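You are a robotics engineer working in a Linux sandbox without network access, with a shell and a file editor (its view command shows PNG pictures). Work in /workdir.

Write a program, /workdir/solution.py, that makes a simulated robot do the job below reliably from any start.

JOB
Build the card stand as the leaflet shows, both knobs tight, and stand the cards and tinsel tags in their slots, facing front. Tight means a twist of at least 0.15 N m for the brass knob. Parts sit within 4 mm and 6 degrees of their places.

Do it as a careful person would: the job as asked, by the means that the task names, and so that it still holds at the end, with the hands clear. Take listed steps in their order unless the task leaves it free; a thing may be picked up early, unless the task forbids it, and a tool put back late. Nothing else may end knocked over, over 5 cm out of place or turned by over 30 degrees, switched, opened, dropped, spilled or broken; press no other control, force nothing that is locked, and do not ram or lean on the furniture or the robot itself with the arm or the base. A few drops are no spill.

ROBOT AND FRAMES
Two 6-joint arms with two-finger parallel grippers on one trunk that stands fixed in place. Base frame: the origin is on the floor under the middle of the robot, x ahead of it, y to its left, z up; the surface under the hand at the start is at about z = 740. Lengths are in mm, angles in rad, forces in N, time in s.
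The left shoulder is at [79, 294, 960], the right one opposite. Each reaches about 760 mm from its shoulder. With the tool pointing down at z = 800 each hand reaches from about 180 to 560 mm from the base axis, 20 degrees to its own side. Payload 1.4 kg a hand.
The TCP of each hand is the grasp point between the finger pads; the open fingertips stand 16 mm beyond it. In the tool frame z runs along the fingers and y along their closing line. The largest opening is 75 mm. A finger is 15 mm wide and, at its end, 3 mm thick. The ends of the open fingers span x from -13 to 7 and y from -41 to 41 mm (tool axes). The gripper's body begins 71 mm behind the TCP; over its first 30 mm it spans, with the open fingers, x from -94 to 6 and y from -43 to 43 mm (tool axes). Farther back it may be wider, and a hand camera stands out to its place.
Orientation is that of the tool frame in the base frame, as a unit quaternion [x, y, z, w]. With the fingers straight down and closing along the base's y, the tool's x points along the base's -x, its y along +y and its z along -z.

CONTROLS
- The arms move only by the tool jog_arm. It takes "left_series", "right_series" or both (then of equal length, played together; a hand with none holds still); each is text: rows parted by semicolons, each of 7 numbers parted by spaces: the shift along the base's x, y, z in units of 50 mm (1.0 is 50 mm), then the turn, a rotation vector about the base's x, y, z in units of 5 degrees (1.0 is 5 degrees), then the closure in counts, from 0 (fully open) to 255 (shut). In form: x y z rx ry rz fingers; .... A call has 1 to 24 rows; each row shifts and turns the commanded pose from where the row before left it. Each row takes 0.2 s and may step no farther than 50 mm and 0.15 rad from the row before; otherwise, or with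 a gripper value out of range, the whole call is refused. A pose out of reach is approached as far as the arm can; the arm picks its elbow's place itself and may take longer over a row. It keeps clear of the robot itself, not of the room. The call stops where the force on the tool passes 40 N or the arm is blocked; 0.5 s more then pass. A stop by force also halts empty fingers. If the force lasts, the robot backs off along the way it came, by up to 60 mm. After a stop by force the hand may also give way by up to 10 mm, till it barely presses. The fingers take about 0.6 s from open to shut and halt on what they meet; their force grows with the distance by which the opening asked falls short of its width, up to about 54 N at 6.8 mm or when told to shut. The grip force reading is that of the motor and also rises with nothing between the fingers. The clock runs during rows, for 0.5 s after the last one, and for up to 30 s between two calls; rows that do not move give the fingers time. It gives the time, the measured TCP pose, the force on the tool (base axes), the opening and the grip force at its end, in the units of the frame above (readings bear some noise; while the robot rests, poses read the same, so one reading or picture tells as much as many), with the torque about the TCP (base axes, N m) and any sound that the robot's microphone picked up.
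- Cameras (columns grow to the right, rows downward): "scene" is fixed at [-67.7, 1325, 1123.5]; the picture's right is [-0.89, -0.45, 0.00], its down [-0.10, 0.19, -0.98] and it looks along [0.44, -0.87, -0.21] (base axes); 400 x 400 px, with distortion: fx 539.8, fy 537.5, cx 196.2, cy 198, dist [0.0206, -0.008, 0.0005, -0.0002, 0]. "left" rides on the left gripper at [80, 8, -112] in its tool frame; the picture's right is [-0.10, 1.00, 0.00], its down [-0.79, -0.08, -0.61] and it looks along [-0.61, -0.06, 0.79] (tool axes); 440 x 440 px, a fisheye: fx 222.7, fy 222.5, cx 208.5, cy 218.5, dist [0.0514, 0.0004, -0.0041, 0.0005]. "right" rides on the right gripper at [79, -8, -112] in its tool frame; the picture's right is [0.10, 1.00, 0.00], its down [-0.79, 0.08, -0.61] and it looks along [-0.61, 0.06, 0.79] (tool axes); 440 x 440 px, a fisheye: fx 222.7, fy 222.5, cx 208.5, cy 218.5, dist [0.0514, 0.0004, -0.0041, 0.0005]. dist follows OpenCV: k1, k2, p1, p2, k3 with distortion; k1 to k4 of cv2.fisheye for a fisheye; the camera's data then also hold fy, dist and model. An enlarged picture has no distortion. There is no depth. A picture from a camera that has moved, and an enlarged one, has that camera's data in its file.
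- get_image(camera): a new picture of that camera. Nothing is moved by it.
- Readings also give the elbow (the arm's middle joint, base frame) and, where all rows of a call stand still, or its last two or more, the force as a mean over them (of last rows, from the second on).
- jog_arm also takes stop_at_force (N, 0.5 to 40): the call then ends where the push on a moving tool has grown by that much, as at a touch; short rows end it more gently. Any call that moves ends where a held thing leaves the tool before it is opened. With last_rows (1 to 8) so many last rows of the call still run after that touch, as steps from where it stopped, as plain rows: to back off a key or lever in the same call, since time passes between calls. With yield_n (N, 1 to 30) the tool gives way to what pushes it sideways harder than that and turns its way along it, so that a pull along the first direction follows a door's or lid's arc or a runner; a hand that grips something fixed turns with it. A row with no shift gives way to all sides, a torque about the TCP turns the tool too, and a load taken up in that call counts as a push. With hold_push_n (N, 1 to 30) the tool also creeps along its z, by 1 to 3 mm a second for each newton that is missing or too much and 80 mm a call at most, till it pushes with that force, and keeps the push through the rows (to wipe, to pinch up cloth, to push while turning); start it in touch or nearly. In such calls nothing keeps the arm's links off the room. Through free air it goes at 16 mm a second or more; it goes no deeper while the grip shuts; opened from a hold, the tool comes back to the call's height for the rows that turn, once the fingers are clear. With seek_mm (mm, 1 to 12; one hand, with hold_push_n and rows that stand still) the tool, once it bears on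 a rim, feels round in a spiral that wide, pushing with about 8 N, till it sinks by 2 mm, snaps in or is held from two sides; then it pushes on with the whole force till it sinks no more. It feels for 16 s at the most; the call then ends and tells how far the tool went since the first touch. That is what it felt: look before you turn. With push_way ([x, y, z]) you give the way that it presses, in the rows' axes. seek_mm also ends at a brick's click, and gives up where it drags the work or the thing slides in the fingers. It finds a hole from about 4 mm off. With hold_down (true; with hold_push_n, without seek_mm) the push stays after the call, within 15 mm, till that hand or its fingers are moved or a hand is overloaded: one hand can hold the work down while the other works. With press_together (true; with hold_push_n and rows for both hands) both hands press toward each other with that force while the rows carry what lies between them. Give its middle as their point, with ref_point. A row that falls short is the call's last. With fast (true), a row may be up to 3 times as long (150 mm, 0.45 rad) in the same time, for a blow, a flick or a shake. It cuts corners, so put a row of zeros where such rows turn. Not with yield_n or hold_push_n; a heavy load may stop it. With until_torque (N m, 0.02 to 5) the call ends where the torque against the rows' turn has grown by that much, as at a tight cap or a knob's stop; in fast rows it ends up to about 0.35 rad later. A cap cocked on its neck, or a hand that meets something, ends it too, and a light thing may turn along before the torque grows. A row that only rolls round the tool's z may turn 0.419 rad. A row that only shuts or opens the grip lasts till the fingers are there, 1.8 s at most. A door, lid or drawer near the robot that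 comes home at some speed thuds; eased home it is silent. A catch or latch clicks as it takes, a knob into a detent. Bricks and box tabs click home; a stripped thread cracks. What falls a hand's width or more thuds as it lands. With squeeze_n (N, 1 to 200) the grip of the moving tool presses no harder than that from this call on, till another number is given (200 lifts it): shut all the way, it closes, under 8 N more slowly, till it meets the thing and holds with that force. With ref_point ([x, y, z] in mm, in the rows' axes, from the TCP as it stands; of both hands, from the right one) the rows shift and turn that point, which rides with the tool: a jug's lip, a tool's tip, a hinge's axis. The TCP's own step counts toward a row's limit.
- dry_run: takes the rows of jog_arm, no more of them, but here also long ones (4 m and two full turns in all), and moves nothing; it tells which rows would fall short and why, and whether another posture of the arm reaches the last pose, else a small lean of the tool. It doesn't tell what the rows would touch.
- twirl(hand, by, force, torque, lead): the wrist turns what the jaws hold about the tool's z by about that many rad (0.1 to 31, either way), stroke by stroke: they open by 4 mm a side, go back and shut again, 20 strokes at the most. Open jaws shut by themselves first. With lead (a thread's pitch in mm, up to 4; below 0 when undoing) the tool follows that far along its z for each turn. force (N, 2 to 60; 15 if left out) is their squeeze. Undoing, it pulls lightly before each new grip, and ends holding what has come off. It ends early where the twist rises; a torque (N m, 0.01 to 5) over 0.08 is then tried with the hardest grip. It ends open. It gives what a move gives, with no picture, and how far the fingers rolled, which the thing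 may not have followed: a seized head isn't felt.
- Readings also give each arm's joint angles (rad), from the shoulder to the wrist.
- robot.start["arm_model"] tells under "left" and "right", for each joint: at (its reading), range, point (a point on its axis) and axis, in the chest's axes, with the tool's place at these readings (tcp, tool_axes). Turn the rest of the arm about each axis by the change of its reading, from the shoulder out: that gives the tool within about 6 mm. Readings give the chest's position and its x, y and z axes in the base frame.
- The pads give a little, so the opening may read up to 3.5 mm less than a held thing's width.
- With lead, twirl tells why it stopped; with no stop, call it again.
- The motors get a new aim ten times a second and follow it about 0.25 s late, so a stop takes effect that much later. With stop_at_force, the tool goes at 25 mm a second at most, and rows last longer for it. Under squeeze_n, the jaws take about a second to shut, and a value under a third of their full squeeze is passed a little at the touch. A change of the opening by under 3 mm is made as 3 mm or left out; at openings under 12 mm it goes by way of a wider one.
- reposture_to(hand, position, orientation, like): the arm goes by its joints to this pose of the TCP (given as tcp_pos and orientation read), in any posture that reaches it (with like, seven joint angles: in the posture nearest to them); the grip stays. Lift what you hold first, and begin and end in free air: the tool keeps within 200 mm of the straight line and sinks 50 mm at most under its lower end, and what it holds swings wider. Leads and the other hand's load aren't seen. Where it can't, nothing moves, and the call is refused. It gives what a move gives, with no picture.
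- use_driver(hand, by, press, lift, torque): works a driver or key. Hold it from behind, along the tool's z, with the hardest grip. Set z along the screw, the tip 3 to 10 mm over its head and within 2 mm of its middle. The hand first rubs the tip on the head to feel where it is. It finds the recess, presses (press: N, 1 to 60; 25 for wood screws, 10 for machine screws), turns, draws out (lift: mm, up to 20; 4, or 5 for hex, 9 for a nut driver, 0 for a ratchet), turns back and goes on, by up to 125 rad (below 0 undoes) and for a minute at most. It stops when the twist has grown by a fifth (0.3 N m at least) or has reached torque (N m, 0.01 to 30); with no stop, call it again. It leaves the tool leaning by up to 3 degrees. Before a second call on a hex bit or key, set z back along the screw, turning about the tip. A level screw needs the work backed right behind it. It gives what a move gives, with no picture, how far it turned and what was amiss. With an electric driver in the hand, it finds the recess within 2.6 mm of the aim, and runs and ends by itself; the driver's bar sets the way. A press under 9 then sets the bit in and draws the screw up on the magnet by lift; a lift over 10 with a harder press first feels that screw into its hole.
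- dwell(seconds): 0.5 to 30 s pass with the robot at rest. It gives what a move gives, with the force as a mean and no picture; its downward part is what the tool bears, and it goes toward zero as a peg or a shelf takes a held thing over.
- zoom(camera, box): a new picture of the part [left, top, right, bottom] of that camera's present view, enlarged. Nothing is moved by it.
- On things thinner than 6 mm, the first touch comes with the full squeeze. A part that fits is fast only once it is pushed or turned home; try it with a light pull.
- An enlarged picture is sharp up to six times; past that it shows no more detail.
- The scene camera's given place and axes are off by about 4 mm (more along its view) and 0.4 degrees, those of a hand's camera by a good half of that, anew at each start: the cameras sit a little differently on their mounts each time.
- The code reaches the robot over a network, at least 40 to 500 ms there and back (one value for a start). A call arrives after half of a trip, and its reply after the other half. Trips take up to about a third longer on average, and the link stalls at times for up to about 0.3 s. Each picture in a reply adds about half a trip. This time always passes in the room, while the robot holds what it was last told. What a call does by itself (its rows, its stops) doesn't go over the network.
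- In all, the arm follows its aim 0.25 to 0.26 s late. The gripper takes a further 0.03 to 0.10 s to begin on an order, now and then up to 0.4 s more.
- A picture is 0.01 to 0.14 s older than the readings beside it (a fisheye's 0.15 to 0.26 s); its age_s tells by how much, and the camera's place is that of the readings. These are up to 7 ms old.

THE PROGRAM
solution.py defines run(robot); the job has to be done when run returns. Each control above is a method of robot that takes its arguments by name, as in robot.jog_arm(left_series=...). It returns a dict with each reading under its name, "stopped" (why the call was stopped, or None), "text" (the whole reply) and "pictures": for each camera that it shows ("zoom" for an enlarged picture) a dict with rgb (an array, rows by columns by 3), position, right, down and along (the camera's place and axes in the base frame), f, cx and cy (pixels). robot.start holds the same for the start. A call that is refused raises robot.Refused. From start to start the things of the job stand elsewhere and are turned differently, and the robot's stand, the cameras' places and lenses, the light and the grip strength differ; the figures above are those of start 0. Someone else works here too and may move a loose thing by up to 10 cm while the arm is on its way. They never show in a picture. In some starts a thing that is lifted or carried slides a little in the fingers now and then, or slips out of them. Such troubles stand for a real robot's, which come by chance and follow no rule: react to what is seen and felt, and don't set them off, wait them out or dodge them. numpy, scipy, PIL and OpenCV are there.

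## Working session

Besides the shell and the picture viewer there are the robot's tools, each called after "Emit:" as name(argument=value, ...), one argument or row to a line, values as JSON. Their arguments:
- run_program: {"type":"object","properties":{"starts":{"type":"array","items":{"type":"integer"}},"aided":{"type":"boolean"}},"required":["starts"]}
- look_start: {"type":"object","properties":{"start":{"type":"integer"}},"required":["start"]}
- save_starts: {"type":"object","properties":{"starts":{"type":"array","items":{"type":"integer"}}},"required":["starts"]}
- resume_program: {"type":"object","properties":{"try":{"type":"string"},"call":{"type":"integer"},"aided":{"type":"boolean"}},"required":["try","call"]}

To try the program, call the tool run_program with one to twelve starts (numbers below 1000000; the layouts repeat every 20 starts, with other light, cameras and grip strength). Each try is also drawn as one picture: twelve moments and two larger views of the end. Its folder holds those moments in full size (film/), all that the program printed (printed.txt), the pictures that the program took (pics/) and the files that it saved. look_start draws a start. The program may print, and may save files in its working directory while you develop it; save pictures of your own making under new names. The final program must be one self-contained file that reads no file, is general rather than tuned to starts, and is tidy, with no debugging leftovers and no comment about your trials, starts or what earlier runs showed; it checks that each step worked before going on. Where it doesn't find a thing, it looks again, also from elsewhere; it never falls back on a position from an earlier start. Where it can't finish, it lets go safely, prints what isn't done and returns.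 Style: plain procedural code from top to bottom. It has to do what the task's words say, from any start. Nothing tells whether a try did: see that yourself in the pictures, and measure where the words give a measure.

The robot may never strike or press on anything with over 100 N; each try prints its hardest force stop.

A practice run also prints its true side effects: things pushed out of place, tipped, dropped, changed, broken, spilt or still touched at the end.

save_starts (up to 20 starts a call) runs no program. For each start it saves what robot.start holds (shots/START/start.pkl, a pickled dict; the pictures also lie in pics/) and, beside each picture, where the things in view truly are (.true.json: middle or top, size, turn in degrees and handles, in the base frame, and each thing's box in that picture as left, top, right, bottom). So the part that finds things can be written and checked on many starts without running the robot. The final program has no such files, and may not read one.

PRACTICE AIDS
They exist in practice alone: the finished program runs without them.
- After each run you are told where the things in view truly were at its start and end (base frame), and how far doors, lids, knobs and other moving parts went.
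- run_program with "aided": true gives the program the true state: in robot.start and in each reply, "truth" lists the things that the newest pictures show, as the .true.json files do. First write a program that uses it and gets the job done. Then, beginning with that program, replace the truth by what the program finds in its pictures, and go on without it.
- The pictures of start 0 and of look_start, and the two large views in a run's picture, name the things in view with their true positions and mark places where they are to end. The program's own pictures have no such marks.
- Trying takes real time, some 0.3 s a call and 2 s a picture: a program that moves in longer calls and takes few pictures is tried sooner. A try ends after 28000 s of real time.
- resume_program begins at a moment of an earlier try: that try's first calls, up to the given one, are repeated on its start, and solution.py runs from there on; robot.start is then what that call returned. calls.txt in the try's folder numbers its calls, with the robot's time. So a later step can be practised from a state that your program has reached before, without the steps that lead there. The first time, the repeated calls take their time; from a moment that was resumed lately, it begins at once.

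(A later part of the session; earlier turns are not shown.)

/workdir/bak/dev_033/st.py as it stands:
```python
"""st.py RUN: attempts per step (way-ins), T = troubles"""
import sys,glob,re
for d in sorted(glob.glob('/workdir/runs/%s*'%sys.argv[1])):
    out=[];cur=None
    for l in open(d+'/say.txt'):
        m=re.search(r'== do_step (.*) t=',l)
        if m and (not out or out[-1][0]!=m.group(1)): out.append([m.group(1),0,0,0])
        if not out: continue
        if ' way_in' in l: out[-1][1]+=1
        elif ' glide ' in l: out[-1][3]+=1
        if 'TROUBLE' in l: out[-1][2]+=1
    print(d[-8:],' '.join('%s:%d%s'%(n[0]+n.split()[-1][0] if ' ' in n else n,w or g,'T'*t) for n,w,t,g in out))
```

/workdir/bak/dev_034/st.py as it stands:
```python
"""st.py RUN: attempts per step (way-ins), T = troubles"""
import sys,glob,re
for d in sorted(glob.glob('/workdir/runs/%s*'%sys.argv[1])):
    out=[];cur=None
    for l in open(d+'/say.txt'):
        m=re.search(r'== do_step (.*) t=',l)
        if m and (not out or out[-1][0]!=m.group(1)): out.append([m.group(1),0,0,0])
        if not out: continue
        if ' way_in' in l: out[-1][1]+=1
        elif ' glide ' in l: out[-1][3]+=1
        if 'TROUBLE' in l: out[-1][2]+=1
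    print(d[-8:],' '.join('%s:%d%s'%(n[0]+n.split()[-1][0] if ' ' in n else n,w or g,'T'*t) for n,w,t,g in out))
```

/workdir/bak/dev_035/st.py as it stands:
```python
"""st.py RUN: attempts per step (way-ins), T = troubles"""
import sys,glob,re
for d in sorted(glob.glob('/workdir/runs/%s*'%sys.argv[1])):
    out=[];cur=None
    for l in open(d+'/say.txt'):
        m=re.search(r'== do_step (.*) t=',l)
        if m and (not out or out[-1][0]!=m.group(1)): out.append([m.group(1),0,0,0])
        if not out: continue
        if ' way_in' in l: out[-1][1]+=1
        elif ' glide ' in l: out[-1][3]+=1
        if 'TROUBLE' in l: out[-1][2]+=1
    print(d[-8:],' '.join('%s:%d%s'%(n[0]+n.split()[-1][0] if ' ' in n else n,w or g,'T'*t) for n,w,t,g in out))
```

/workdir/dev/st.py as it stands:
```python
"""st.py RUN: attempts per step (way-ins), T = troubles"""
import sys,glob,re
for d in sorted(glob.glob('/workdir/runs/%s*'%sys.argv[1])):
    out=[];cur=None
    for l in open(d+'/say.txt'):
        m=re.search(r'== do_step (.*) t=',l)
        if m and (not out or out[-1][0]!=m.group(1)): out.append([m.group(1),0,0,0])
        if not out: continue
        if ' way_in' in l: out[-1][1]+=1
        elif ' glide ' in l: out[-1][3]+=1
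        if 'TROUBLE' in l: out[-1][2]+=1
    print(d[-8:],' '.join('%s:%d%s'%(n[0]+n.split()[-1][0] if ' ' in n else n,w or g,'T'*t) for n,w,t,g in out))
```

```bash
cd /workdir/dev; cat p8_job.py
```

```text
# ---------------------------------------------------------------- taking hold and letting go

def look(camera, names, points):
    """Measures these things in one picture. Gives their fits."""
    pic = take_picture(camera, points)
    return [measure(camera, pic, name) for name in names]


def pinch(hand, goal, back, width, within=2):
    """Brings the open hand, which stands off from a pose, to that pose and shuts it on something so wide.
    Gives how far from the pose it was."""
    settle(hand, goal @ back, PAD, goal[:3, 2], (6,) * 3, 2)
    settle(hand, goal, PAD, goal[:3, 2], (within,) * 3, 3, straight(hand, goal, goal @ back))
    off = pose_step(inv(goal) @ pose_of(hand))
    if np.linalg.norm(off[:3]) > 6:
        raise Trouble("the %s hand does not get to its grip" % hand)
    set_opening(hand, 0)
    if not width - 4.5 < now.reply[hand + "_width"] < width + 4:
        raise Trouble("the %s hand did not shut on what it should" % hand)
    return off


def release(hand, opening, back):
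    """Takes the strain off the arm, opens the fingers and draws the hand back."""
    send({hand: aims_along(hand, [joints_now(hand)])[-1:]})
    set_opening(hand, opening)
    follow(hand, straight(hand, pose_of(hand) @ back), 0.4)


def close_on(hand, name, grip, askew=0):
    arm, opening = now.arms[hand], now.arms[hand].opening
    try:
        off = pinch(hand, pose_of(name) @ turn_z(askew) @ grip.pose, grip.back, grip.width)
    except Trouble:
        release(hand, opening, grip.back)
        raise
    held = grip.pose @ step_pose(off * (1, 0, 1, 0, 1, 0))
    turn = adjoint(held @ PAD)
    doubt = np.diag(np.linalg.solve(turn, np.linalg.solve(turn, relation(name, hand)[2]).T)) * (2, 0, 2, 0, 2, 0)
    put(name, hand, inv(held), turn @ (spread((1.5, 0.4, 1.5), (0.7, 1.5, 0.7)) + np.diag(doubt)) @ turn.T)
    arm.held, arm.width = name, grip.width


def pick_up(name, places):
    def seen():
        pic = take_picture(hand, corners_of(name), 30)
        if thing.parent:
            measure(hand, pic, thing.parent, whole=True)
        return measure(hand, pic, name)

    thing = now.things[name]
    if thing.parent is None:
        refind(name)
    pick = choose_pick(name, places)
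    hand, ready = pick.hand, pick.tool @ pick.grip.back
    relabel(name, pick.twin)
    now.arms[hand].opening = pick.opening
    travel(hand, joints_for(hand, ready)[0])
    fit = seen()
    if fit.weight < 3:                       # it is hidden from here
        go_and_view(hand, [name], corners_of(name), False)
        fit = seen()
        travel(hand, joints_for(hand, ready)[0])
    if not fit.good:
        raise Trouble("the %s is not where it was" % name)
    close_on(hand, name, pick.grip, pick.askew)
    follow(hand, straight(hand, shift(0, 0, 35) @ pose_of(hand)), 0.35)
    return hand


def let_go(hand, parent):
    arm, back = now.arms[hand], present_grip(hand).back
    attach(arm.held, parent)
    arm.held = None
    release(hand, arm.width + 12, back)


def hand_over(hand, grip, meeting):
    taker, name = other(hand), now.arms[hand].held
    travel(hand, meeting)
    now.arms[taker].opening = grip.width + 20
    travel(taker, joints_for(taker, pose_of(name) @ grip.pose @ grip.back)[0], alone=True)
    fits = [look(camera, [name], corners_of(name))[0] for camera in (hand, taker)]
    if not any(fit.good for fit in fits):
        raise Trouble("the %s is not seen in the hand" % name)
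    back = present_grip(hand).back
    close_on(taker, name, grip)
    now.arms[hand].held = None
    set_opening(hand, now.arms[hand].width + 16)
    follow(hand, straight(hand, pose_of(hand) @ back), 0.4)
    return taker


def set_down(hand):
    """Lays the held part on a free spot of the table, as flat as the grip allows."""
    name, (model, held), room = now.arms[hand].held, load_of(hand), fixtures(furniture=now.furniture[1:])
    rests, spots = ways_to_lie(now.things[name].kind), []
    for k in range(12000):
        x, y, yaw, tilt = now.rng.uniform((max(240, now.table_front + 20), -500, -180, -90), (560, 500, 180, 90))
        pose = shift(x, y, 0) @ turn_z(yaw) @ turn_y(tilt * (k % 4 == 0)) @ rests[now.rng.integers(len(rests))]
        low = blocks_of([(model, pose), (hand_model(40), pose @ inv(held))])[:, 6:, 2].min()
        pose = shift(0, 0, TABLE_Z + 1 - low) @ pose
        spots.append((apply(pose, (model["low"] + model["high"]) / 2)[2] - 5 * pose[2, 2] + np.hypot(x - 320, y) / 100, pose @ inv(held)))
    for _, tool in sorted(spots, key=lambda spot: spot[0]):
        (q, margin), (over, over_margin) = joints_for(hand, tool), joints_for(hand, shift(0, 0, 30) @ tool)
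        if min(margin, over_margin) > 0.1 and clearance(hand, q, 50, room, None, (model, held)) > 16:
            travel(hand, over)
            loosen(name, play_of(name))
            look(hand, [name], corners_of(name))
            settle(hand, tool, PAD, -UP, (4, 4, 2), 2, straight(hand, tool))
            let_go(hand, None)
            return loosen(name, spread(5, 5))
    raise Trouble("no free spot for the " + name)


# ---------------------------------------------------------------- sliding the base and the rack within reach

def slide(name, grips, width, slack, goals, lift=0):
    """Takes a thing that stands on the table in these grips ({hand: the tool's pose in it}) and slides it to each goal,
    with the held end raised by so many mm."""
    back = shift(0, 0, -40)
    for hand, grip in grips.items():
        now.arms[hand].opening = width + slack
        travel(hand, joints_for(hand, pose_of(name) @ grip @ back)[0], alone=len(grips) > 1 and hand == HANDS[1])
        if not measure(hand, take_picture(hand), name, whole=True).good:
            raise Trouble("the %s is not where it was" % name)
    start, lags = pose_of(name), {hand: np.zeros(3) for hand in grips}
    try:
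        for hand, grip in grips.items():
            pinch(hand, start @ grip, back, width, slack / 5)
        for goal in goals:
            step, push = pose_step(inv(start) @ goal), 3.5 * unit((goal - start)[:3, 3] + lift / 2 * UP)
            poses = [shift(0, 0, lift) @ start @ step_pose(step * part) for part in np.linspace(0, 1, 3 + int(np.linalg.norm(step[:3]) / 6))[1:]]
            lags = {hand: lags[hand] * UP for hand in grips}
            for _ in range(4):
                aims = {hand: [] for hand in grips}
                for (hand, grip), T in product(grips.items(), poses):
                    q = joints_for(hand, T @ grip)[0]
                    aims[hand].append(aim_at(hand, q, give(hand, q, (T @ grip @ PAD)[:3, 3], lags[hand], push)))
                if send(aims, stop_at_force=25):
                    raise Trouble("the %s does not slide" % name)
                short = {hand: ((poses[-1] @ grip - pose_of(hand)) @ PAD)[:3, 3] * (1, 1, lift > 0) for hand, grip in grips.items()}
                say("     short", short, now.reply[hand + "_width"], now.reply[hand + "_contact_force"])
                if all(np.linalg.norm(way * (1, 1, 2)) < 5 for way in short.values()):
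                    break
                lags, poses = {hand: lags[hand] + np.clip(short[hand], -20, 20) for hand in grips}, poses[-1:] * 3
            start = goal
    finally:
        for hand in grips:
            release(hand, width + slack, back)
        put(name, None, start, spread((8, 8, 2), (0.3, 0.3, 2)))
    refind(name)


def stops_for_base():
    """The values of x to slide the base to, so that the hands reach the top bar. The post tray in front of it
    is moved along only where that is needed, and by 3 cm at the most."""
    touch = apply(pose_of("post tray"), [(41, -162, 0), (41, 106, 0)])[:, 0] + 85
    x = max(455, min(touch.max() + 16, 480), touch.mean() - 16)
    return [x - 16, x] if x < touch.max() + 10 else [x]


def draw_base(stops):
    """Slides the base toward the robot by its two sockets."""
    _, y, z = pose_of("base")[:3, 3]
    grips = {hand: shift(65, 148 * SIDE[hand], 44) @ tool_pose((0, 0, 0), 0, 45) @ inv(PAD) for hand in HANDS}
    turn = turn_z(np.interp(stops[-1], (475, 500), (0, 4)) * np.sign(-10 - y))      # this eases the wrist at the top bar
    slide("base", grips, 32, 26, [shift(x, y, z) @ turn for x in stops])
    if len(stops) > 1:
        refind("post tray")


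def slide_rack(goal, lift=0):
    """Slides the rack by the wall between the two slots that held the sides. A lift comes first."""
    way = (goal - pose_of("rack"))[:2, 3]
    if np.linalg.norm(way) > 15:
        goals = [shift(*-way, 0) @ goal, goal] if lift else [goal]
        slide("rack", {"right": shift(40, 38, 19) @ tool_pose((0, 0, 0), -90) @ inv(PAD)}, 70, 5, goals, lift)


# ---------------------------------------------------------------- setting a part into its seat

SWAY = {"side": spread(0.3, (0.05, 1.2, 0.1)), "post": spread(0.2, (0.6, 0.6, 0.1)), "bar": spread((2, 2, 0.2), (0.1, 0.7, 0.5))}


def glide(hand, step, pivot, poses, sweep, push=(0, 0, 0), twist=0.0, period=6):
    """Leads a pose that rides on the held part through these poses over its seat, pushing (N), while the wrist
    sweeps it to and fro in turning directions (mm across and along) and twists it (N mm)."""
    seat, tool, path, extras = seat_of(step) @ step.aside, inv(now.things[step.name].pose @ pivot), [], []
    for k, pose in enumerate(poses):
        phase, fade = 2 * np.pi * (k + 1) / period, min(1, (len(poses) - 1 - k) / 3)
        way = np.array([np.sin(phase), np.sin(0.75 * phase), 0]) * (*sweep, 0) * fade
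        force = step.push + (push - step.push) * min(1, (k + 1) / 4)
        path.append(joints_for(hand, seat @ pose @ tool)[0])
        extras.append(give(hand, path[-1], (seat @ pose)[:3, 3], seat[:3, :3] @ way, seat[:3, :3] @ force, twist * np.sin(0.6 * phase) * fade))
    step.push = np.array(push)
    creep(hand, path, extras)
    say("     glide ", pretty(pose_step(inv(seat_of(step)) @ pose_of(step.name) @ pivot)), np.array(end_heights(step)), now.reply[hand + "_contact_force"])


def ramp(start, end, count):
    """Poses from one (y, z, tilt) to another."""
    return [shift(0, y, z) @ turn_x(tilt) for y, z, tilt in np.linspace(start, end, count + 1)[1:]]


def lower(hand, step, top, bottom, rows, sweep, **options):
    """Lowers the upright part between two heights over its seat. Gives the height of its higher end."""
    glide(hand, step, np.eye(4), ramp((0, top, 0), (0, bottom, 0), rows), sweep, **options)
    return end_heights(step).max()


def end_offsets(step):
    """How far the two ends of a part's foot are from their places."""
    return apply(inv(seat_of(step)) @ pose_of(step.name), ends_of(step.name)) - ends_of(step.name)


def end_heights(step):
    return end_offsets(step)[:, 2]


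def is_seated(step, height=2.8):
    off = off_seat(step)
    say("   seated?", step.name, pretty(off), end_heights(step))
    return np.all((end_offsets(step) < (4, 6, height)) & (end_offsets(step) > (-4, -6, -7))) and np.linalg.norm(off[3:]) < 6 * DEG


def hover(hand, step, pivot, pose, recheck, within):
    """Brings a pose that rides on the held part to rest at a pose over its seat, by the cameras."""
    def goal():
        point = now.things[step.name].pose @ pivot
        return seat_of(step) @ step.aside @ pose @ inv(point), point

    step.push = np.zeros(3)
    settle(hand, *goal(), -UP, (4, 4, 3), 2)
    recheck()
    if np.any(np.abs(miss(hand, *goal())[:3]) > within) or np.linalg.norm(miss(hand, *goal())[3:]) > 0.6 * DEG:
        settle(hand, *goal(), -UP, within, 3)


def slot_in(hand, step, recheck):
    """Dips one corner of a flat part into its slot, slides it to the slot's end, and rights the part."""
    half, rim = MODELS[now.things[step.name].kind]["high"][1], step.depth
    end = np.sign(apply(inv(seat_of(step)), arm_chain(hand, joints_now(hand))[1][4])[1])
    corner, tilt, inset, wall = shift(0, end * half, 0), -end * min(4.5, np.degrees(5 / half)), end * (half - 4), end * (half + 1.5)
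    hover(hand, step, corner, shift(0, inset, rim + 4) @ turn_x(tilt), recheck, (1.2, 2, 1.5))
    glide(hand, step, corner, ramp((inset, rim + 3, tilt), (inset, rim - 7.5, tilt), 23), (5, 1))
    if end_heights(step).min() > rim - 2.5:
        return False
    for push, deep in ((0.7, rim - 8.5), (1.5, rim - 9.5)):
        poses = ramp((inset, deep + 1, tilt), (wall, deep, tilt), 6) + ramp((wall, deep, tilt), (wall, deep, 0), 12)
        glide(hand, step, corner, poses, (2.5, 1), (0, end * push, 0), period=4)
        if end_heights(step).max() < rim - 2.5:
            lower(hand, step, deep, -1.5, 8, (2.5, 2), period=4)
            return True
        if end * off_seat(step)[1] > 5:
            step.sink += 2.5
            break
    return False


def lay_in(hand, step, recheck):
    """Lowers a rail into the notches of the sides, feeling to and fro for them."""
    rim = step.depth
    hover(hand, step, np.eye(4), shift(0, 0, rim + 4), recheck, (1, 0.9, 2.5))
    glide(hand, step, np.eye(4), ramp((0, rim + 3, 0), (0, 10, 0), 6) + ramp((0, 10, 0), (0, 2, 0), 16), (4.5, 1), twist=90)
    if end_heights(step).max() > 8.5:
        return False
    if end_heights(step).max() > 3.5:        # its own notches are not yet over the sides, which sway along with it
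        lower(hand, step, 5, 1, 24, (2, 10))
    return lower(hand, step, 1, -3, 8, (2.5, 4), period=4) < 5.5


def stand_in(hand, step, recheck):
    """Dips one corner of a post into its socket, presses it into the socket's corner, and rights the post.
    The corner is one away from the wrist: only that way can a slanted hand push without lifting the foot."""
    rim, tool, room = step.depth, inv(now.things[step.name].pose), fixtures()
    wrist = unit(apply(inv(seat_of(step)), arm_chain(hand, joints_now(hand))[1][4]))[:2]

    def lean(way, part=1.0):
        return turn_x(-8 * part * way[1]) @ turn_y(8 * part * way[0])

    def merit(way):
        q, margin = joints_for(hand, seat_of(step) @ shift(0, 0, rim) @ lean(way) @ tool)
        return min(100 * margin, 2 * clearance(hand, q, 14, room), 10) - 5 * way @ wrist + now.rng.random()

    def poses(start, end, count):
        return [shift(*way * out, z) @ lean(way, part) for out, z, part in np.linspace(start, end, count + 1)[1:]]

    way = max(np.array(list(product((-1, 1), (-1, 1)))), key=merit)
    corner = shift(*7 * way, 0)
    hover(hand, step, corner, shift(*2.5 * way, rim + 3) @ lean(way), recheck, (1.2, 1.2, 2))
    glide(hand, step, corner, poses((2, rim + 2, 1), (1.5, rim - 3.5, 1), 8), (0, 0), (0, 0, -0.3))
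    glide(hand, step, corner, poses((2, rim - 3.5, 1), (8, rim - 6, 1), 12), (2, 2), (*0.65 * way, -1.2), period=4)
    if np.abs(end_offsets(step).mean(0)[:2]).max() > 7:
        step.sink += 4
        return False
    glide(hand, step, corner, poses((8, rim - 6, 1), (7, rim - 13, -0.1), 18), (1.5, 1.5), (*0.45 * way, -1.2), 40, 4)
    if end_heights(step).max() > rim - 7.5 or np.abs(end_offsets(step).mean(0)[:2]).max() > 8:
        return False
    lower(hand, step, rim - 13, -1.5, 12, (1.5, 1.5), period=4)
    return True


def thread_on(hand, step, recheck):
    """Lowers the bar over both studs. These sway too freely to be felt for."""
    rim = step.depth
    hover(hand, step, np.eye(4), shift(0, 0, rim + 3), recheck, (0.8, 0.8, 2))
    return (lower(hand, step, rim + 2, rim - 5, 8, (0, 0)) < rim - 2 and lower(hand, step, rim - 5, rim - 11, 10, (2, 2)) < rim - 8
            and lower(hand, step, rim - 11, -1.5, 14, (1.5, 1.5), period=4) < 8)


def come_over(hand, step, stay=True):
    """Brings the held part over its seat and measures both, with the other hand's camera from as many places as it takes.
    Gives a function that measures them again."""
    name, watcher, thing = step.name, other(hand), now.things[step.name]
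    supports = [n for n, _ in step.supports]
    travel(hand, joints_for(hand, seat_of(step) @ shift(0, 0, step.depth + 22) @ inv(thing.pose))[0])
    half, top = MODELS[thing.kind]["high"][1:]
    wide, near = (apply(seat_of(step), list(product((-15, 15), (-half - 12, half + 12), (-10, step.depth + 25 + up))))
                  for up in (top, min(top, 50)))
    busy = [seat_of(step) @ turn_z(angle) @ inv(thing.pose) @ shift(0, 0, -back)
            for angle in ((20, -35, -90) if thing.kind == "knob" else (0,)) for back in (0, 45)]

    def recheck(points=near):
        fits = np.array([[fit.good for fit in look(camera, supports + [name], points)] for camera in (hand, watcher)])
        if not fits[:, -1].any():
            raise Trouble("the %s is not seen" % name)
        if not fits[:, :-1].any():
            raise Trouble("the place for the %s is not seen" % name)

    let_sway(step)
    go_and_view(watcher, [name] + supports, wide, stay, busy)
    recheck(wide)
    for _ in range(2):
        say("   doubt", doubt_about([name] + supports))
        if doubt_about([name] + supports) > 0.8:
            go_and_view(watcher, [name] + supports, near, busy=busy)
            look(watcher, supports + [name], near)
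    return recheck


def let_sway(step):
    """The sides and posts have play in the base, so they and the bar may have moved at any touch."""
    for name, _ in step.supports:
        if now.things[name].kind in SWAY:
            loosen(name, SWAY[now.things[name].kind])


def spiral(k):
    """The k-th of some small shifts that spread evenly round the origin."""
    return turn_z(137.5 * k) @ shift(0.55 * np.sqrt(k), 0, 0) @ turn_z(-137.5 * k)


def insert(hand, step):
    name, kind = step.name, now.things[step.name].kind
    way_in = lay_in if kind.endswith("rail") else {"post": stand_in, "bar": thread_on}.get(kind, slot_in)
    for attempt in range(6):
        if attempt % 3 == 0:
            step.sink = 0
            recheck = come_over(hand, step, attempt == 0)
        step.aside = spiral(attempt)
        down = way_in(hand, step, recheck)
        loosen(name, play_of(name) / 4)
        if down:
            recheck()
            if is_seated(step, 3.3 if way_in is lay_in else step.depth / 2):
                break
        lower(hand, step, end_heights(step).min(), step.depth + 12, 12, (2, 2), period=4)
        let_sway(step)
    else:
        raise Trouble("the %s does not go in" % name)
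    step.sink = 0
    let_go(hand, carrier_of(step))
    loosen(name, play_of(name))
    if not sits_right(step, other(hand)):
        raise Trouble("the %s does not sit right" % name)


def sits_right(step, hand):
    """Tells whether this hand's camera, from where it is or from other places, shows a part in its seat, and takes that in."""
    name, supports = step.name, [n for n, _ in step.supports]
    tilt = (0.3, 0.3, 2) if now.things[name].kind == "post" else (0.2 if len(supports) > 1 else 1.5, 3, 2)
    for attempt in range(3):
        if attempt:
            go_and_view(hand, [name] + supports, corners_of(name), False)
        if look(hand, supports + [name], corners_of(name))[-1].good and is_seated(step):
            correct(relation(name, now.things[name].parent)[1], -off_seat(step), np.linalg.inv(spread((0.7, 0.7, 0.3), tilt)))
            return True
        loosen(name, play_of(name))
    return False


# ---------------------------------------------------------------- screwing a knob on
# The top bar is too high for a hand that points straight down, so the slanted hand circles round the stud.

LEAST_TWIST, FIRM_TWIST = 0.3, 0.42       # as read, with about 0.08 N m of the joints' friction


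def round_stud(step, grip, angle, height):
    """The tool's pose in a grip on a knob that is turned so far and stands so high over its seat."""
    return seat_of(step) @ shift(0, 0, height) @ turn_z(angle) @ grip


def stroke_range(hand, step, grip):
    """The angles between which the hand can circle."""
    room, ends = fixtures([step.name, "bar", "post 0", "post 1"]), []
    for way in (5, -5):
        angle = 0
        while abs(angle) < 90:
            q, margin = joints_for(hand, round_stud(step, grip, angle + way, 0))
            if min(margin, joints_for(hand, round_stud(step, grip, angle + way, step.depth))[1]) < 0.1 or clearance(hand, q, 44, room) < 8:
                break
            angle += way
        ends.append(angle)
    return ends


def circle(hand, step, grip, start, end, height, push=0.0):
    """Takes the hand round the stud, pressing down (N). Gives the twist that it then bears against a clockwise turn (N m)."""
    parts = np.interp(np.linspace(0, 1, 3 + int(abs(end - start) / 8))[1:], (0, 0.1, 0.85, 1), (0, 0.06, 0.92, 1))
    path = [joints_for(hand, round_stud(step, grip, start + part * (end - start), height))[0] for part in parts]
    creep(hand, path, [give(hand, q, seat_of(step)[:3, 3] + 15 * UP, np.zeros(3), -push * UP) for q in path])
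    strain = (arm_joints(hand, now.arms[hand].aim)[0] + now.arms[hand].sag - read_joints(hand)) * STIFFNESS / 1000
    T = inv(seat_of(step)) @ pose_of(hand) @ inv(grip)
    say("     circle %.0f" % end, T[:3, 3], "ang %.1f" % heading(T), "j6 %.2f" % strain[5], now.reply[hand + "_wrist_torque"][2], now.reply[hand + "_width"], now.reply["text"].split("sound")[-1][:60] if "sound" in now.reply["text"] else "")
    return now.reply[hand + "_wrist_torque"][2]


def round_knob(step):
    return apply(seat_of(step), list(product((-25, 25), (-40, 40), (-25, 45))))


def knob_gap(step, lifts=(0,)):
    """How far the knob is seen to stand over the bar, whose end it may have lifted by one of these heights.
    A picture tells little of the depth, so the knob is taken to be where the line of sight passes nearest to the stud."""
    gaps, hole, thing = [], step.supports[0][1], now.things["bar"]
    rest, far_end = thing.pose, shift(0, -hole[1, 3], 0)
    for camera in HANDS:
        pic, fits = take_picture(camera, round_knob(step)), []
        knob = fit_thing(camera, pic, step.name, extra=spread((2, 2, 3), 2))
        for lift in lifts:
            thing.pose = rest @ far_end @ turn_x(lift / (2 * hole[1, 3]) / DEG) @ inv(far_end)
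            fits.append(fit_thing(camera, pic, "bar", extra=spread((2, 2, 3), 0.8)))
        thing.pose, bar = rest, max(fits, key=lambda fit: fit.merit)
        off = (inv(bar.pose) @ knob.pose - hole)[:3, 3]
        sight = unit((inv(bar.pose) @ (knob.pose - pose_of(camera + " camera")))[:3, 3])
        if knob.good and bar.good and knob.weight > 5 and abs(sight[2]) < 0.8:
            gaps.append(off[2] - sight[2] * (off[:2] @ sight[:2]) / (sight[:2] @ sight[:2]))
        say("     gap", camera[0], off, sight[2].round(1), ["m%.2f w%.0f" % (fit.matched, fit.weight) for fit in (knob, bar)], np.array(gaps))
    return np.mean(gaps) if gaps else np.nan


def leave_knob(hand, step, angle, height):
    """Opens the fingers, circles back to where the wrist has room, and draws the hand off."""
    send({hand: aims_along(hand, [joints_now(hand)])[-1:]}, squeeze_n=200)
    set_opening(hand, 44)
    circle(hand, step, step.grip, angle, 0, height)
    follow(hand, straight(hand, pose_of(hand) @ shift(0, 0, -45)), 0.4)


def start_thread(hand, step):
    """Sets the held knob on its stud and turns it, till a light pull shows that the thread has caught."""
    name, rim = step.name, step.depth
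    for attempt in range(9):
        if attempt % 3 == 0:
            recheck = come_over(hand, step, attempt == 0)
        step.aside = spiral(attempt)
        hover(hand, step, np.eye(4), shift(0, 0, rim + 3), recheck, (0.6, 0.6, 2))
        lower(hand, step, rim + 2, rim - 3.5, 8, (0, 0))
        grip = inv(now.things[name].pose)
        step.hand, step.grip = hand, shift(0, 0, 14.5) @ frame(grip[:3, :3]) @ inv(PAD)
        last = stroke_range(hand, step, grip)[1]
        circle(hand, step, grip, 0, last, rim - 2, 2)
        loosen(name, play_of(name) / 8)
        for height in (rim + 8, rim + 13):
            circle(hand, step, grip, last, last, height)
            gap = knob_gap(step, (0, 5, 10, 15))
            if abs(gap - rim - 1.5) > 2:
                break
        if gap < rim + 1.5:
            circle(hand, step, grip, last, last, rim - 2)
            put(name, "bar", step.supports[0][1] @ shift(0, 0, rim - 2), spread((1, 1, 1.5), 2))
            now.arms[hand].held = None
            return leave_knob(hand, step, last, rim - 2)
        follow(hand, straight(hand, shift(0, 0, 10) @ pose_of(hand)), 0.3)
        circle(hand, step, grip, last, 0, rim + 17)
        let_sway(step)
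    raise Trouble("the %s does not catch the thread" % name)


def tighten(step):
    """Screws the knob down stroke by stroke in a light grip. Once it bears on the bar, the hardest grip turns it
    in short steps till the twist is well over the one asked for."""
    name, hand, grip = step.name, step.hand, step.grip
    first, last = stroke_range(hand, step, grip)
    say("range", first, last, grip[:3, 2])
    now.arms[hand].opening, angle, twist, gap = 44, 0, 0.0, step.depth
    travel(hand, joints_for(hand, round_stud(step, grip, 0, 1) @ shift(0, 0, -45))[0])
    busy = [round_stud(step, grip, angle, 1) @ shift(0, 0, -back) for angle in np.linspace(first, last, 3) for back in (0, 45)]
    let_sway(step)
    go_and_view(other(hand), [name, "bar"], round_knob(step), busy=busy)
    for camera in (other(hand), hand):
        look(camera, ["bar", name], round_knob(step))
    settle(hand, round_stud(step, grip, 0, 1), PAD, grip[:3, 2], (2, 2, 2), 3, straight(hand, round_stud(step, grip, 0, 1)))
    try:
        for stroke in range(45):
            set_opening(hand, 42)
            circle(hand, step, grip, angle, first, 1)
            angle = first
            if stroke % 3 == 0 or twist > 0.18:
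                gap = np.nan_to_num(knob_gap(step), nan=gap - 0.5)
                now.things[name].pose[2, 3] = step.supports[0][1][2, 3] + np.clip(gap, 0, step.depth)
            goal, firm, twists = round_stud(step, grip, first, 1), twist > 0.18 or gap < 0.3, []
            if np.linalg.norm(miss(hand, goal, PAD)[:3]) > 2.5:
                settle(hand, goal, PAD, -UP, (2, 2, 2), 2)
            set_opening(hand, 0, squeeze_n=200 if firm else 15)
            if now.reply[hand + "_width"] < 18:
                raise Trouble("the %s is not on its stud" % name)
            for end in np.linspace(first, last, 12 if firm else 5 if gap < 1.8 else 2)[1:]:
                twists.append(circle(hand, step, grip, angle, end, 1, 1.5))
                angle, twist = end, np.median(twists[-3:]) if firm else twists[-1]
                if (len(twists) > 2 and twist > FIRM_TWIST) if firm else twist > 0.18:
                    break
            if firm and gap < 2.5 and twist > LEAST_TWIST:
                return
        raise Trouble("the %s does not get tight" % name)
    finally:
        leave_knob(hand, step, angle, 1)


# ---------------------------------------------------------------- one step of the leaflet

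def fit_part(step):
    name, thing = step.name, now.things[step.name]
    for leeway in (0, 2, 3.5):
        places = places_for(step, grips_of(thing.kind), leeway=leeway)
        if cheapest(places, fixtures([name]), [12], 2)[1:]:
            break
    for _ in range(6):
        hand = thing.parent if thing.parent in HANDS else pick_up(name, places)
        place, grip, meeting = choose_handover(hand, step, places)
        if place:
            relabel(name, inv(place.twin))
            return (start_thread if thing.kind == "knob" else insert)(hand, step)
        if grip:
            hand_over(hand, grip, meeting)
        elif not is_card(name):
            set_down(hand)
    raise Trouble("no way to place the " + name)


def do_step(step):
    step.sink = 0
    if now.things[step.name].kind == "knob":
        if holder_of(step.name) != "base":
            fit_part(step)
        tighten(step)
    elif holder_of(step.name) != "base" or not (is_seated(step) or sits_right(step, HANDS[int(seat_of(step)[1, 3] < 0)])):
        fit_part(step)


def do_first_step(step, stops):
    """Draws the base near before the first side goes in. That takes both hands, so a held side goes back into the rack."""
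    if pose_of("base")[0, 3] > stops[-1] + 12 and holder_of(step.name) != "base":
        if holder_of(step.name) in HANDS:
            insert(holder_of(step.name), make_step(step.name, [("rack", shift(0, 0, 6))], 14))
        draw_base(stops)
    do_step(step)


def confirm(step):
    """Looks at a card once more, and puts it back if it has left its slot."""
    if holder_of(step.name) not in HANDS:
        refind(step.name)
    do_step(step)


def take_stock(name):
    """After a trouble, finds the base again, and finds out whether a part is still in the hand, or else where it is."""
    hand, step = now.things[name].parent, now.steps.get(name)
    if hand in HANDS:
        loosen(name, play_of(name))
        if now.reply[hand + "_width"] < now.arms[hand].width - 4.5 or not look(hand, [name], corners_of(name))[0].good:
            now.arms[hand].held, (x, y, _) = None, corners_of(name).mean(0)
            if np.linalg.norm(off_seat(step)[:3]) < 50:          # it may have stayed in its seat
                put(name, carrier_of(step), inv(pose_of(carrier_of(step))) @ seat_of(step) @ shift(0, 0, 3), spread((1, 2, 3), 2))
            else:
                put(name, None, shift(x, y, TABLE_Z) @ ways_to_lie(now.things[name].kind)[0], spread(30, 20))
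    refind("base")
    if name != "base" and holder_of(name) not in HANDS:
        refind(name)


def try_to(action, name, *arguments):
    """Tells whether an action on a thing worked within a few attempts."""
    for attempt in range(8):
        now.whim = 2.5 * min(attempt, 3)     # a new attempt prefers other grips
        try:
            if attempt:
                now.meetings = {hand: [] for hand in HANDS}
                doubt_arms(0.03 * (attempt > 1))
                take_stock(name)
            action(*arguments)
            return True
        except (Trouble, now.robot.Refused) as trouble:
            print("%s: %s" % (name, trouble))
            say("TROUBLE", name, trouble)
    return False
```

```bash
cd /workdir/dev; python3 st.py 035_start92; grep -n "TROUBLE" ../runs/035_start92/say.txt | cut -c1-160; ls ../runs/035_start92 | head -30
```

```text
_start92 s0:3 s1:3 rr:3 gr:3 br:10 p0:24T p1:22TTTTTTTT
333: 259 TROUBLE post 0 the place for the post 0 is not seen
505: 397 TROUBLE post 1 the post 1 does not go in
527: 412 TROUBLE post 1 the post 1 is not seen
561: 436 TROUBLE post 1 the post 1 is not seen
574: 452 TROUBLE post 1 the left hand did not shut on what it should
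586: 466 TROUBLE post 1 the left hand did not shut on what it should
594: 473 TROUBLE post 1 the post 1 is not seen in the hand
608: 491 TROUBLE post 1 the post 1 is not where it was
616: 497 TROUBLE post 1 no grip on the post 1
calls.txt
film
film.png
log.pkl
look_0002.pkl
look_0004.pkl
look_0006.pkl
look_0008.pkl
look_0010.pkl
look_0012.pkl
look_0014.pkl
look_0016.pkl
look_0031.pkl
look_0033.pkl
look_0041.pkl
look_0042.pkl
look_0051.pkl
look_0052.pkl
look_0055.pkl
look_0056.pkl
look_0061.pkl
look_0062.pkl
look_0066.pkl
look_0069.pkl
look_0076.pkl
look_0077.pkl
look_0079.pkl
look_0080.pkl
look_0086.pkl
look_0087.pkl
```

```bash
cd /workdir/dev; cat p6_look.py; cat p9_run.py
```

```text
# ---------------------------------------------------------------- looking

def zoom_box(lens, points, border=12):
    """The square of a camera's view that just holds these points, if it is worth enlarging."""
    size = lens["image"].shape[0]
    uv = np.clip(project(lens, points), 0, size)
    side = int(max(np.ptp(uv, axis=0).max() + 2 * border, 80))
    left, top = (int(v) for v in np.clip((uv.min(0) + uv.max(0) - side) / 2, 0, size - side))
    return [left, top, left + side, top + side] if side < 245 else None


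def take_picture(camera, points=None, border=12):
    """A picture from a camera, enlarged so that it just shows these points of the room."""
    part = points is not None and zoom_box(now.lenses[camera], apply(inv(pose_of(camera + " camera")), points), border)
    if part:
        return prepare(now.robot.zoom(camera=camera, box=part)["pictures"]["zoom"], now.gains[camera])
    return prepare(now.robot.get_image(camera=camera)["pictures"][camera], now.gains[camera])


def balance(camera, pic):
    """Sets the camera's gains by the colour of the table. Gives the picture anew."""
    eye = pose_of(camera + " camera")
    points = apply(inv(eye), now.rng.uniform((200, -500, TABLE_Z), (700, 600, TABLE_Z), (1500, 3)))
    uv = project(pic, points)
    bare = in_picture(pic, uv) & (cast(view_from(eye)[1], unit(points), eye[2, :3])[0] > np.linalg.norm(points, axis=1) - 1)
    now.gains[camera] = now.gains[camera] * WOOD / np.median(sample(pic, uv[None])[0][bare], axis=0)
    return prepare(pic, now.gains[camera])


def corners_of(*names):
    return np.vstack([blocks_of([placed(name)])[:, 6:, :3].reshape(-1, 3) for name in names])


def view_from(camera_pose):
    """The names of the things, the scene in a camera's axes, and where up is."""
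    names, scene = world_scene()
    return names, [(model, inv(camera_pose) @ T) for model, T in scene], camera_pose[2, :3]


def is_card(name):
    return now.things[name].kind.endswith(("card", "tag"))


def fit_thing(camera, pic, name, whole=False, extra=0.0):
    """Fits a thing (whole: with all that rides on it) to a picture, without taking the result in."""
    names, scene, up = view_from(pose_of(camera + " camera"))
    group = [names.index(n) for n in (riders(name) if whole else [name])]
    _, slope, cov = relation(name, camera + " camera")
    step, information, matched, weight = fit_model([pic], scene, group, up, cov + extra)
    index = group[0]
    scene[index] = scene[index][0], scene[index][1] @ step_pose(step)
    expected, seen = seen_colours(pic, scene, index, up)
    colour = colour_match(seen, expected).mean() if len(seen) > 8 else 0.5
    return SimpleNamespace(name=name, slope=slope, cov=cov + extra, step=step, pose=pose_of(name) @ step_pose(step),
                           information=information, matched=matched, weight=weight, colour=colour, whole=len(group) > 1,
                           merit=weight * (matched - 0.5) * colour,
                           good=matched > 0.45 and weight > 2 and colour > (0.1 if is_card(name) else 0.2))


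def tempered(information, name, whole=False):
    """What is left of a fit's information when the errors of the models are allowed for.
    Pictures tell little of how a slim thing is turned about its own axis."""
    floor = spread(1.0, 0.4) if whole else spread(0.15, (0.08, 0.08, 30 if now.things[name].kind in ("post", "knob") else 0.08))
    return np.linalg.solve(2 * np.eye(6) + information @ floor, information)


def take_in(fit):
    prior, raw = fit.cov + spread(0.02, 0.01), fit.information + spread(1e-4, 1e-2)
    correct(fit.slope, fit.step + np.linalg.solve(raw, np.linalg.solve(prior, fit.step)), tempered(raw, fit.name, fit.whole))


def best_guess(camera, pic, name, guesses, beat=0.0, axis=None):
    """Fits a thing from each of these (parent, pose, covariance), and keeps the best fit if it is good enough,
    and if the picture shows where the thing lies along this axis."""
    thing = now.things[name]
    best = beat, None, thing.parent, thing.pose, now.cov.copy()
    room = fixtures(riders(name), now.furniture[:1])
    for guess in guesses:
        put(name, *guess)
        fit = fit_thing(camera, pic, name, whole=True)
        own_share = guess[2] @ np.linalg.solve(fit.cov, fit.step)
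        inside = gap(blocks_of([(MODELS[thing.kind], pose_of(name) @ step_pose(own_share))]), room) < -9
        shown = axis is None or np.linalg.solve(np.eye(6) + fit.cov @ fit.information, fit.cov)[axis, axis] < fit.cov[axis, axis] / 3
        if fit.good and fit.merit > best[0] and shown and not inside:
            best = fit.merit, fit, thing.parent, thing.pose, now.cov.copy()
    _, fit, thing.parent, thing.pose, now.cov = best
    if fit:
        now.cov[thing.at, thing.at] *= 3
        take_in(fit)
    return fit


def measure(camera, pic, name, whole=False):
    """Corrects what is known of a thing from a picture, allowing for more play if it fits badly. Gives the fit."""
    thing, fit = now.things[name], fit_thing(camera, pic, name, whole)
    if fit.matched < 0.66 and fit.weight > 5:
        for scale in (2, 12) if thing.parent in HANDS else (2,):
            extra = scale * play_of(name)
            moved = fit_thing(camera, pic, name, whole, extra)
            if moved.good and moved.matched > max(fit.matched + 0.12, 0.72 * fit.good):
                loosen(name, extra)
                fit = moved
                break
    long = thing.kind in BEAMS and holder_of(name) != "base" or thing.kind == "post" and thing.parent in HANDS
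    if long and fit.weight > 6 and thing.parent != camera:
        # Long edges fit wherever along them the model lies, and the holding hand does not see the ends.
        slides = [(0, y, 0) for y in range(15, 91, 15)] if thing.kind in BEAMS else [(0, 0, z) for z in (4, 8, 13, 20)]
        doubt = spread((1, 8, 3), 1.5) if thing.kind in BEAMS else spread((1.5, 1.5, 2.5), 1.5)
        along = [(thing.parent, thing.pose @ shift(*np.multiply(way, s)), doubt) for way in slides for s in (-1, 1)]
        slid = best_guess(camera, pic, name, along, max(fit.merit, 0) + 0.6 + 0.04 * fit.weight, np.argmax(slides[0]))
        if slid:
            say("   slid", name)
            return slid
    if fit.good:
        take_in(fit)
    return fit


def ends_of(name):
    """The two points of a part's foot that have to meet its seat."""
    kind = now.things[name].kind
    half = min(MODELS[kind]["high"][1], 148 if kind == "bar" else 118)
    return np.array([(0, -half, 0), (0, half, 0)])


def doubt_about(names, information=0.0):
    """How unsure (mm) the ends of the first thing are against the others, or else in the room, given this further
    information on the steps of the things and of a camera."""
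    poses, slopes = zip(*map(locate, names))
    cov = block_diag(np.vstack(slopes) @ now.cov @ np.vstack(slopes).T, spread(3, 0.5))
    cov = np.linalg.solve(np.eye(len(cov)) + np.dot(cov, information), cov)
    variances = []
    for end in ends_of(names[0]):
        point, slope = poses[0] @ shift(*end), np.zeros((3, len(cov)))
        slope[:, :6] = adjoint(shift(*-end))[:3]
        if len(names) > 1:
            k = 1 + np.argmin([np.linalg.norm((T - point)[:2, 3]) for T in poses[1:]])
            slope[:, 6 * k:6 * k + 6] = -adjoint(inv(point) @ poses[k])[:3]
        variances.append(np.diag(slope @ cov @ slope.T) @ (1, 0.7, 0.3))
    return np.sqrt(np.mean(variances))


def choose_view(hand, names, points, stay, busy, lowest):
    """Joint angles at which the hand's camera, showing these points, tells most about the first thing's place among the others.
    It keeps away from the poses (busy) that the other hand is about to take, and looks down by at least so many degrees."""
    room, start = fixtures(), joints_now(hand)
    rival = np.concatenate([arm_blocks(other(hand))] + [blocks_of(arm_links(other(hand), joints_for(other(hand), T)[0], 44)) for T in busy])
    middle, mount, lens = points.mean(0), now.things[hand + " camera"].pose, now.lenses[hand]
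    size, opening = np.linalg.norm(points - middle, axis=1).max(), now.arms[hand].opening
    candidates = [(0.0, start)] if stay and clearance(hand, start, opening, room, rival) > 20 else []
    for k in range(4000):
        azimuth, elevation, distance = now.rng.uniform((-115, lowest, 190), (115, 70, 270 + min(k / 6, 280)))
        pose = shift(*middle) @ turn_z(azimuth) @ turn_y(elevation) @ shift(-distance - 0.4 * size, 0, 0)
        pose = pose @ turn_y(90) @ turn_z(90) @ turn_x(-now.rng.uniform(12, 28)) @ turn_y(now.rng.uniform(-15, 15))
        q, margin = joints_for(hand, pose @ inv(mount))
        if margin > 0.1 and clearance(hand, q, opening, room, rival) > 30:
            candidates.append((0.4 + np.linalg.norm((q - start) * LEVERS) / 1500, q))
            if len(candidates) == 24:
                break
    all_names, scene = world_scene()
    own = len(all_names) + 2 + 4 * HANDS.index(hand)
    best = np.inf, start
    for cost, q in candidates:
        scene[own:own + 4] = arm_links(hand, q, opening)
        camera = scene[own][1] @ mount
        view, seen = [(model, inv(camera) @ T) for model, T in scene], apply(inv(camera), points)
        part = np.array(zoom_box(lens, seen) or (0, 0, 440, 440))
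        zoom, information = max(1, 330 / (part[2] - part[0])), np.zeros((6 * len(names) + 6,) * 2)
        for k, index in enumerate(map(all_names.index, names)):
            found = edge_points(lens, view, [index], camera[2, :3])
            if found:
                shown = np.all((found["uv"] > part[:2]) & (found["uv"] < part[2:]), axis=1)
                J = found["J"][shown] * zoom * np.sqrt(found["share"][shown, None])
                slope = np.hstack([np.eye(6, 6 * len(names), 6 * k), -adjoint(inv(view[index][1]))])
                information += slope.T @ tempered(J.T @ J, names[k]) @ slope
        cost += 30 * np.mean(~in_picture(lens, project(lens, seen), 10)) + 7 * np.log(doubt_about(names, information) + 0.2)
        best = min(best, (cost, q), key=lambda b: b[0])
    return best[1]


def go_and_view(hand, names, points, stay=True, busy=(), lowest=5):
    """Takes the hand's camera to a good view, without disturbing the other arm."""
    for _ in range(3):
        view = choose_view(hand, names, points, stay, busy, lowest)
        if np.abs(view - joints_now(hand)).max() < 0.01:
            return
        path = find_path(hand, view, (28, 16))
        if path is not None:
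            return follow(hand, path[1:])


# ---------------------------------------------------------------- finding things

def ways_to_lie(kind):
    """The poses in which a thing may rest over the table's origin."""
    if kind in HOLDERS:
        return [np.eye(4)]
    rests = []
    for turn in (0, 90, -90, 180) if kind in BEAMS else (0, 90) if kind == "knob" else (90, -90):
        corners = apply(turn_y(turn), MODELS[kind]["blocks"][:, 6:, :3].reshape(-1, 3))
        middle = (corners.min(0) + corners.max(0)) / 2
        rests.append(shift(-middle[0], -middle[1], -corners[:, 2].min()) @ turn_y(turn))
    return rests


def search(camera, pic, name, middle, reach, headings=np.arange(0, 360, 3), raised=0.0):
    """Looks for a thing anywhere within reach of a point; raised is how far over the table it may lie."""
    kind, eye = now.things[name].kind, pose_of(camera + " camera")
    group = [(MODELS[now.things[n].kind], inv(pose_of(name)) @ pose_of(n)) for n in riders(name)]
    seen_from = eye[:3, 3] - (*middle, TABLE_Z) if np.ptp(headings) < 90 else np.array([0, 0, 3000.0])
    rests, beam, found = [shift(0, 0, raised / 2) @ rest for rest in ways_to_lie(kind)], kind in BEAMS, []
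    for rest in rests[:1] if beam else rests:
        pattern = template([(model, rest @ T) for model, T in group], seen_from)
        turns = headings[headings < 180] if beam else headings[::120 if rest[2, 2] > 0.9 else 10] if kind == "knob" else headings
        for score, T in search_plane(pic, eye, pattern, middle, reach, turns, 6):
            found += [(score, T, each) for each in (rests if beam else [rest])]
    found.sort(key=lambda guess: -guess[0])
    doubt = spread((15, 15, 0.3 + raised / 2), (0.05 + raised / 6, 0.05 + raised / 6, 3))
    guesses = [(score, (None, T @ rest, adjoint(inv(rest)) @ doubt @ adjoint(inv(rest)).T)) for score, T, rest in found[:12]]
    first = [guess for score, guess in guesses if score > 0.9 * found[0][0]]
    others = [guess for score, guess in guesses[len(first):] if score > 0.6 * found[0][0]]
    here = fit_thing(camera, pic, name, whole=True)
    beat = here.good * here.merit * (1.3 if now.things[name].parent else 0.99)
    return best_guess(camera, pic, name, first, beat) or best_guess(camera, pic, name, others, beat) or here.good and measure(
        camera, pic, name, whole=True)


def holder_of(name):
    """The thing on the table, or the hand, that carries this one; or else itself."""
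    parent = None if name in HANDS else now.things[name].parent
    return name if parent is None else holder_of(parent)


def refind(name):
    """Looks for a thing where it was and around there, from several places."""
    holder, middle = holder_of(name), corners_of(name).mean(0)
    for attempt in range(4):
        free = [hand for hand in HANDS if not now.arms[hand].held]
        hand = sorted(free, key=lambda hand: -SIDE[hand] * middle[1])[attempt // 2 % len(free)]
        points = np.vstack([corners_of(name) + (x * 45 * attempt, y * 45 * attempt, 0) for x in (-1, 1) for y in (-1, 1)])
        loosen(holder, play_of(holder))
        if attempt:
            park(other(hand))
        go_and_view(hand, [name], points, attempt == 0, lowest=42 if attempt % 2 else 5)
        pic = take_picture(hand, points, 40)
        if holder != "base":
            measure(hand, pic, "base", whole=True)
        if holder in HOLDERS:
            place = pose_of(holder)
            fit = measure(hand, pic, holder, whole=True)
            if not fit.good or fit.matched < 0.66:
                fit = search(hand, pic, holder, place[:2, 3], 130, heading(place) + np.arange(-30, 31, 3))
            if name != holder:
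                fit = measure(hand, pic, name)
            if fit and fit.good and fit.matched > 0.62 - 0.06 * attempt:
                return
            if attempt == 0 or name == holder:
                continue
        if search(hand, pic, name, middle[:2], 130 + 50 * attempt, raised=18):
            return
    raise Trouble("cannot find the " + name)


def lay_out():
    """Enters all things, still out of sight, with the places that they have in their holders."""
    for k, kind in enumerate(["base", "rack", "post tray", "red rail", "green rail", "blue rail", "bar"]):
        add_thing(kind, kind, None, shift(3000 + 500 * k, 0, 0), spread(1, 1))
    in_slot = spread((0.6, 0.7, 0.3), (0.2, 2.0, 0.5))
    for k in range(2):
        add_thing("side %d" % k, "side", "rack", shift(80 * k, 0, 6), in_slot)
        add_thing("post %d" % k, "post", "post tray", shift(44 * k - 22, 99, 13) @ turn_x(90), spread((1, 0.5, 2), (0.3, 0.5, 1)))
        add_thing("knob %d" % k, "knob", "post tray", shift(22 - 44 * k, -136, 8), spread((1, 1, 0.5), (1, 1, 0.1)))
    for k in range(7):
        add_thing("tag %d" % k, "white tag", "rack", shift(43 * k - 17.5, 123, 6) @ turn_y(-1), in_slot)
    for kind, x, y in (("navy card", 175, 0), ("yellow card", 230, 0), ("winter card", 292, 43)):
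        add_thing(kind, kind, "rack", shift(x, y, 6), in_slot)


def survey():
    """Finds the base, the holders and the loose beams, from further places as long as one is missing."""
    tilts = np.arange(-30, 31, 3)
    wanted = {"base": ((500, 30), 180, tilts, 0), "rack": ((310, -340), 170, tilts, 0), "post tray": ((300, 80), 190, tilts, 0)}
    wanted.update({name: ((450, 300), 380, np.arange(0, 180, 3), 18) for name in BEAMS})
    views = [("left", (335, 130, 995), -15, 18, ["base"]), ("left", (380, 420, 995), 10, 15, BEAMS),
             ("right", (300, -330, 995), 0, 20, ["rack"]), ("right", (335, -130, 995), 20, 18, ["base", "post tray"]),
             ("left", (300, 180, 985), -30, 8, wanted), ("right", (400, -200, 985), 10, 25, wanted),
             ("left", (450, 330, 985), 20, 25, wanted), ("right", (260, -300, 975), -10, 8, wanted),
             ("left", (420, 100, 985), -20, 25, wanted), ("left", (300, 480, 975), 30, 10, wanted)]
    found, balanced = [], []
    for k, (hand, place, yaw, pitch, names) in enumerate(views):
        if k > 3 and len(found) == len(wanted):
            break
        travel(hand, joints_for(hand, tool_pose(place, yaw, pitch, yaw))[0])
        pic = take_picture(hand)
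        if hand not in balanced:
            pic = balance(hand, pic)
            balanced.append(hand)
        for name in found:
            if name not in BEAMS:
                measure(hand, pic, name, whole=True)
        found += [name for name in names if name not in found and search(hand, pic, name, *wanted[name])]
    if len(found) < len(wanted):
        raise Trouble("cannot find the " + ", ".join(name for name in wanted if name not in found))
    now.table_front = min(corners_of("rack", "post tray")[:, 0])
    now.furniture += [(LEAFLET, shift(*pose_of("base")[:3, 3])), (TUB, pose_of("rack"))]


def sort_tags():
    """Tells the three green tags from the four white ones by the share of green in their faces."""
    tags, shares, neither = ["tag %d" % k for k in range(7)], {}, 0.1
    for name in tags[3:] + tags * 2:
        if name in shares:
            continue
        go_and_view("right", [name], corners_of(*tags[tags.index(name):][:4]), False)
        pic = take_picture("right")
        measure("right", pic, "rack", whole=True)
        names, scene, up = view_from(pose_of("right camera"))
        for tag in tags:
            expected, seen = seen_colours(pic, scene, names.index(tag), up, 1000)
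            face = seen[expected[:, 2] > 0.6 * expected[:, 0]] + 10
            if len(face) > 120 and unit(inv(scene[names.index(tag)][1])[:3, 3])[0] < -0.3:
                shares[tag] = max(shares.get(tag, 0), np.mean(face[:, 1] > 1.6 * face[:, 0]))
        values = np.array([shares.get(tag, neither) for tag in tags])
        say("   greenness", 10 * values)
        if np.sum(values > neither) == 3 or np.sum(values < neither) == 4:
            break
    for k in np.argsort(values)[-3:]:
        now.things[tags[k]].kind = "green tag"


# ---------------------------------------------------------------- the job

def build(undone):
    """Follows the leaflet, striking each step off the list when it has worked."""
    survey()
    sort_tags()
    steps = leaflet_steps()
    frame_steps, card_steps = steps[:10], steps[10:]
    now.steps = {step.name: step for step in steps}
    undone[:] = now.steps
    stops = stops_for_base()
    for step in frame_steps:
        if not (try_to(do_first_step, step.name, step, stops) if step is steps[0] else try_to(do_step, step.name, step)):
            return
        undone.remove(step.name)
    home = pose_of("rack")
    try_to(slide_rack, "rack", shift(min(0, 235 - home[0, 3]), 0, 0) @ home)
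    for step in card_steps:
        if not try_to(do_step, step.name, step):
            break
        undone.remove(step.name)
    else:
        undone += [step.name for step in card_steps if not try_to(confirm, step.name, step)]
    clear_hands()
    if not try_to(slide_rack, "rack", home, 9):         # lifted, since its front may hang over the table's edge
        undone.append("putting the rack back")


def clear_hands():
    for hand in HANDS:
        if now.arms[hand].held:
            try_to(set_down, now.arms[hand].held, hand)


def run(robot):
    begin(robot)
    lay_out()
    undone = ["the whole stand"]
    try:
        build(undone)
    except (Trouble, robot.Refused) as trouble:
        print(trouble)
    clear_hands()
    for hand in HANDS:
        try_to(park, "base", hand)
    print("Not done: " + ", ".join(undone) if undone else "The stand is built and all cards and tags are in.")
```

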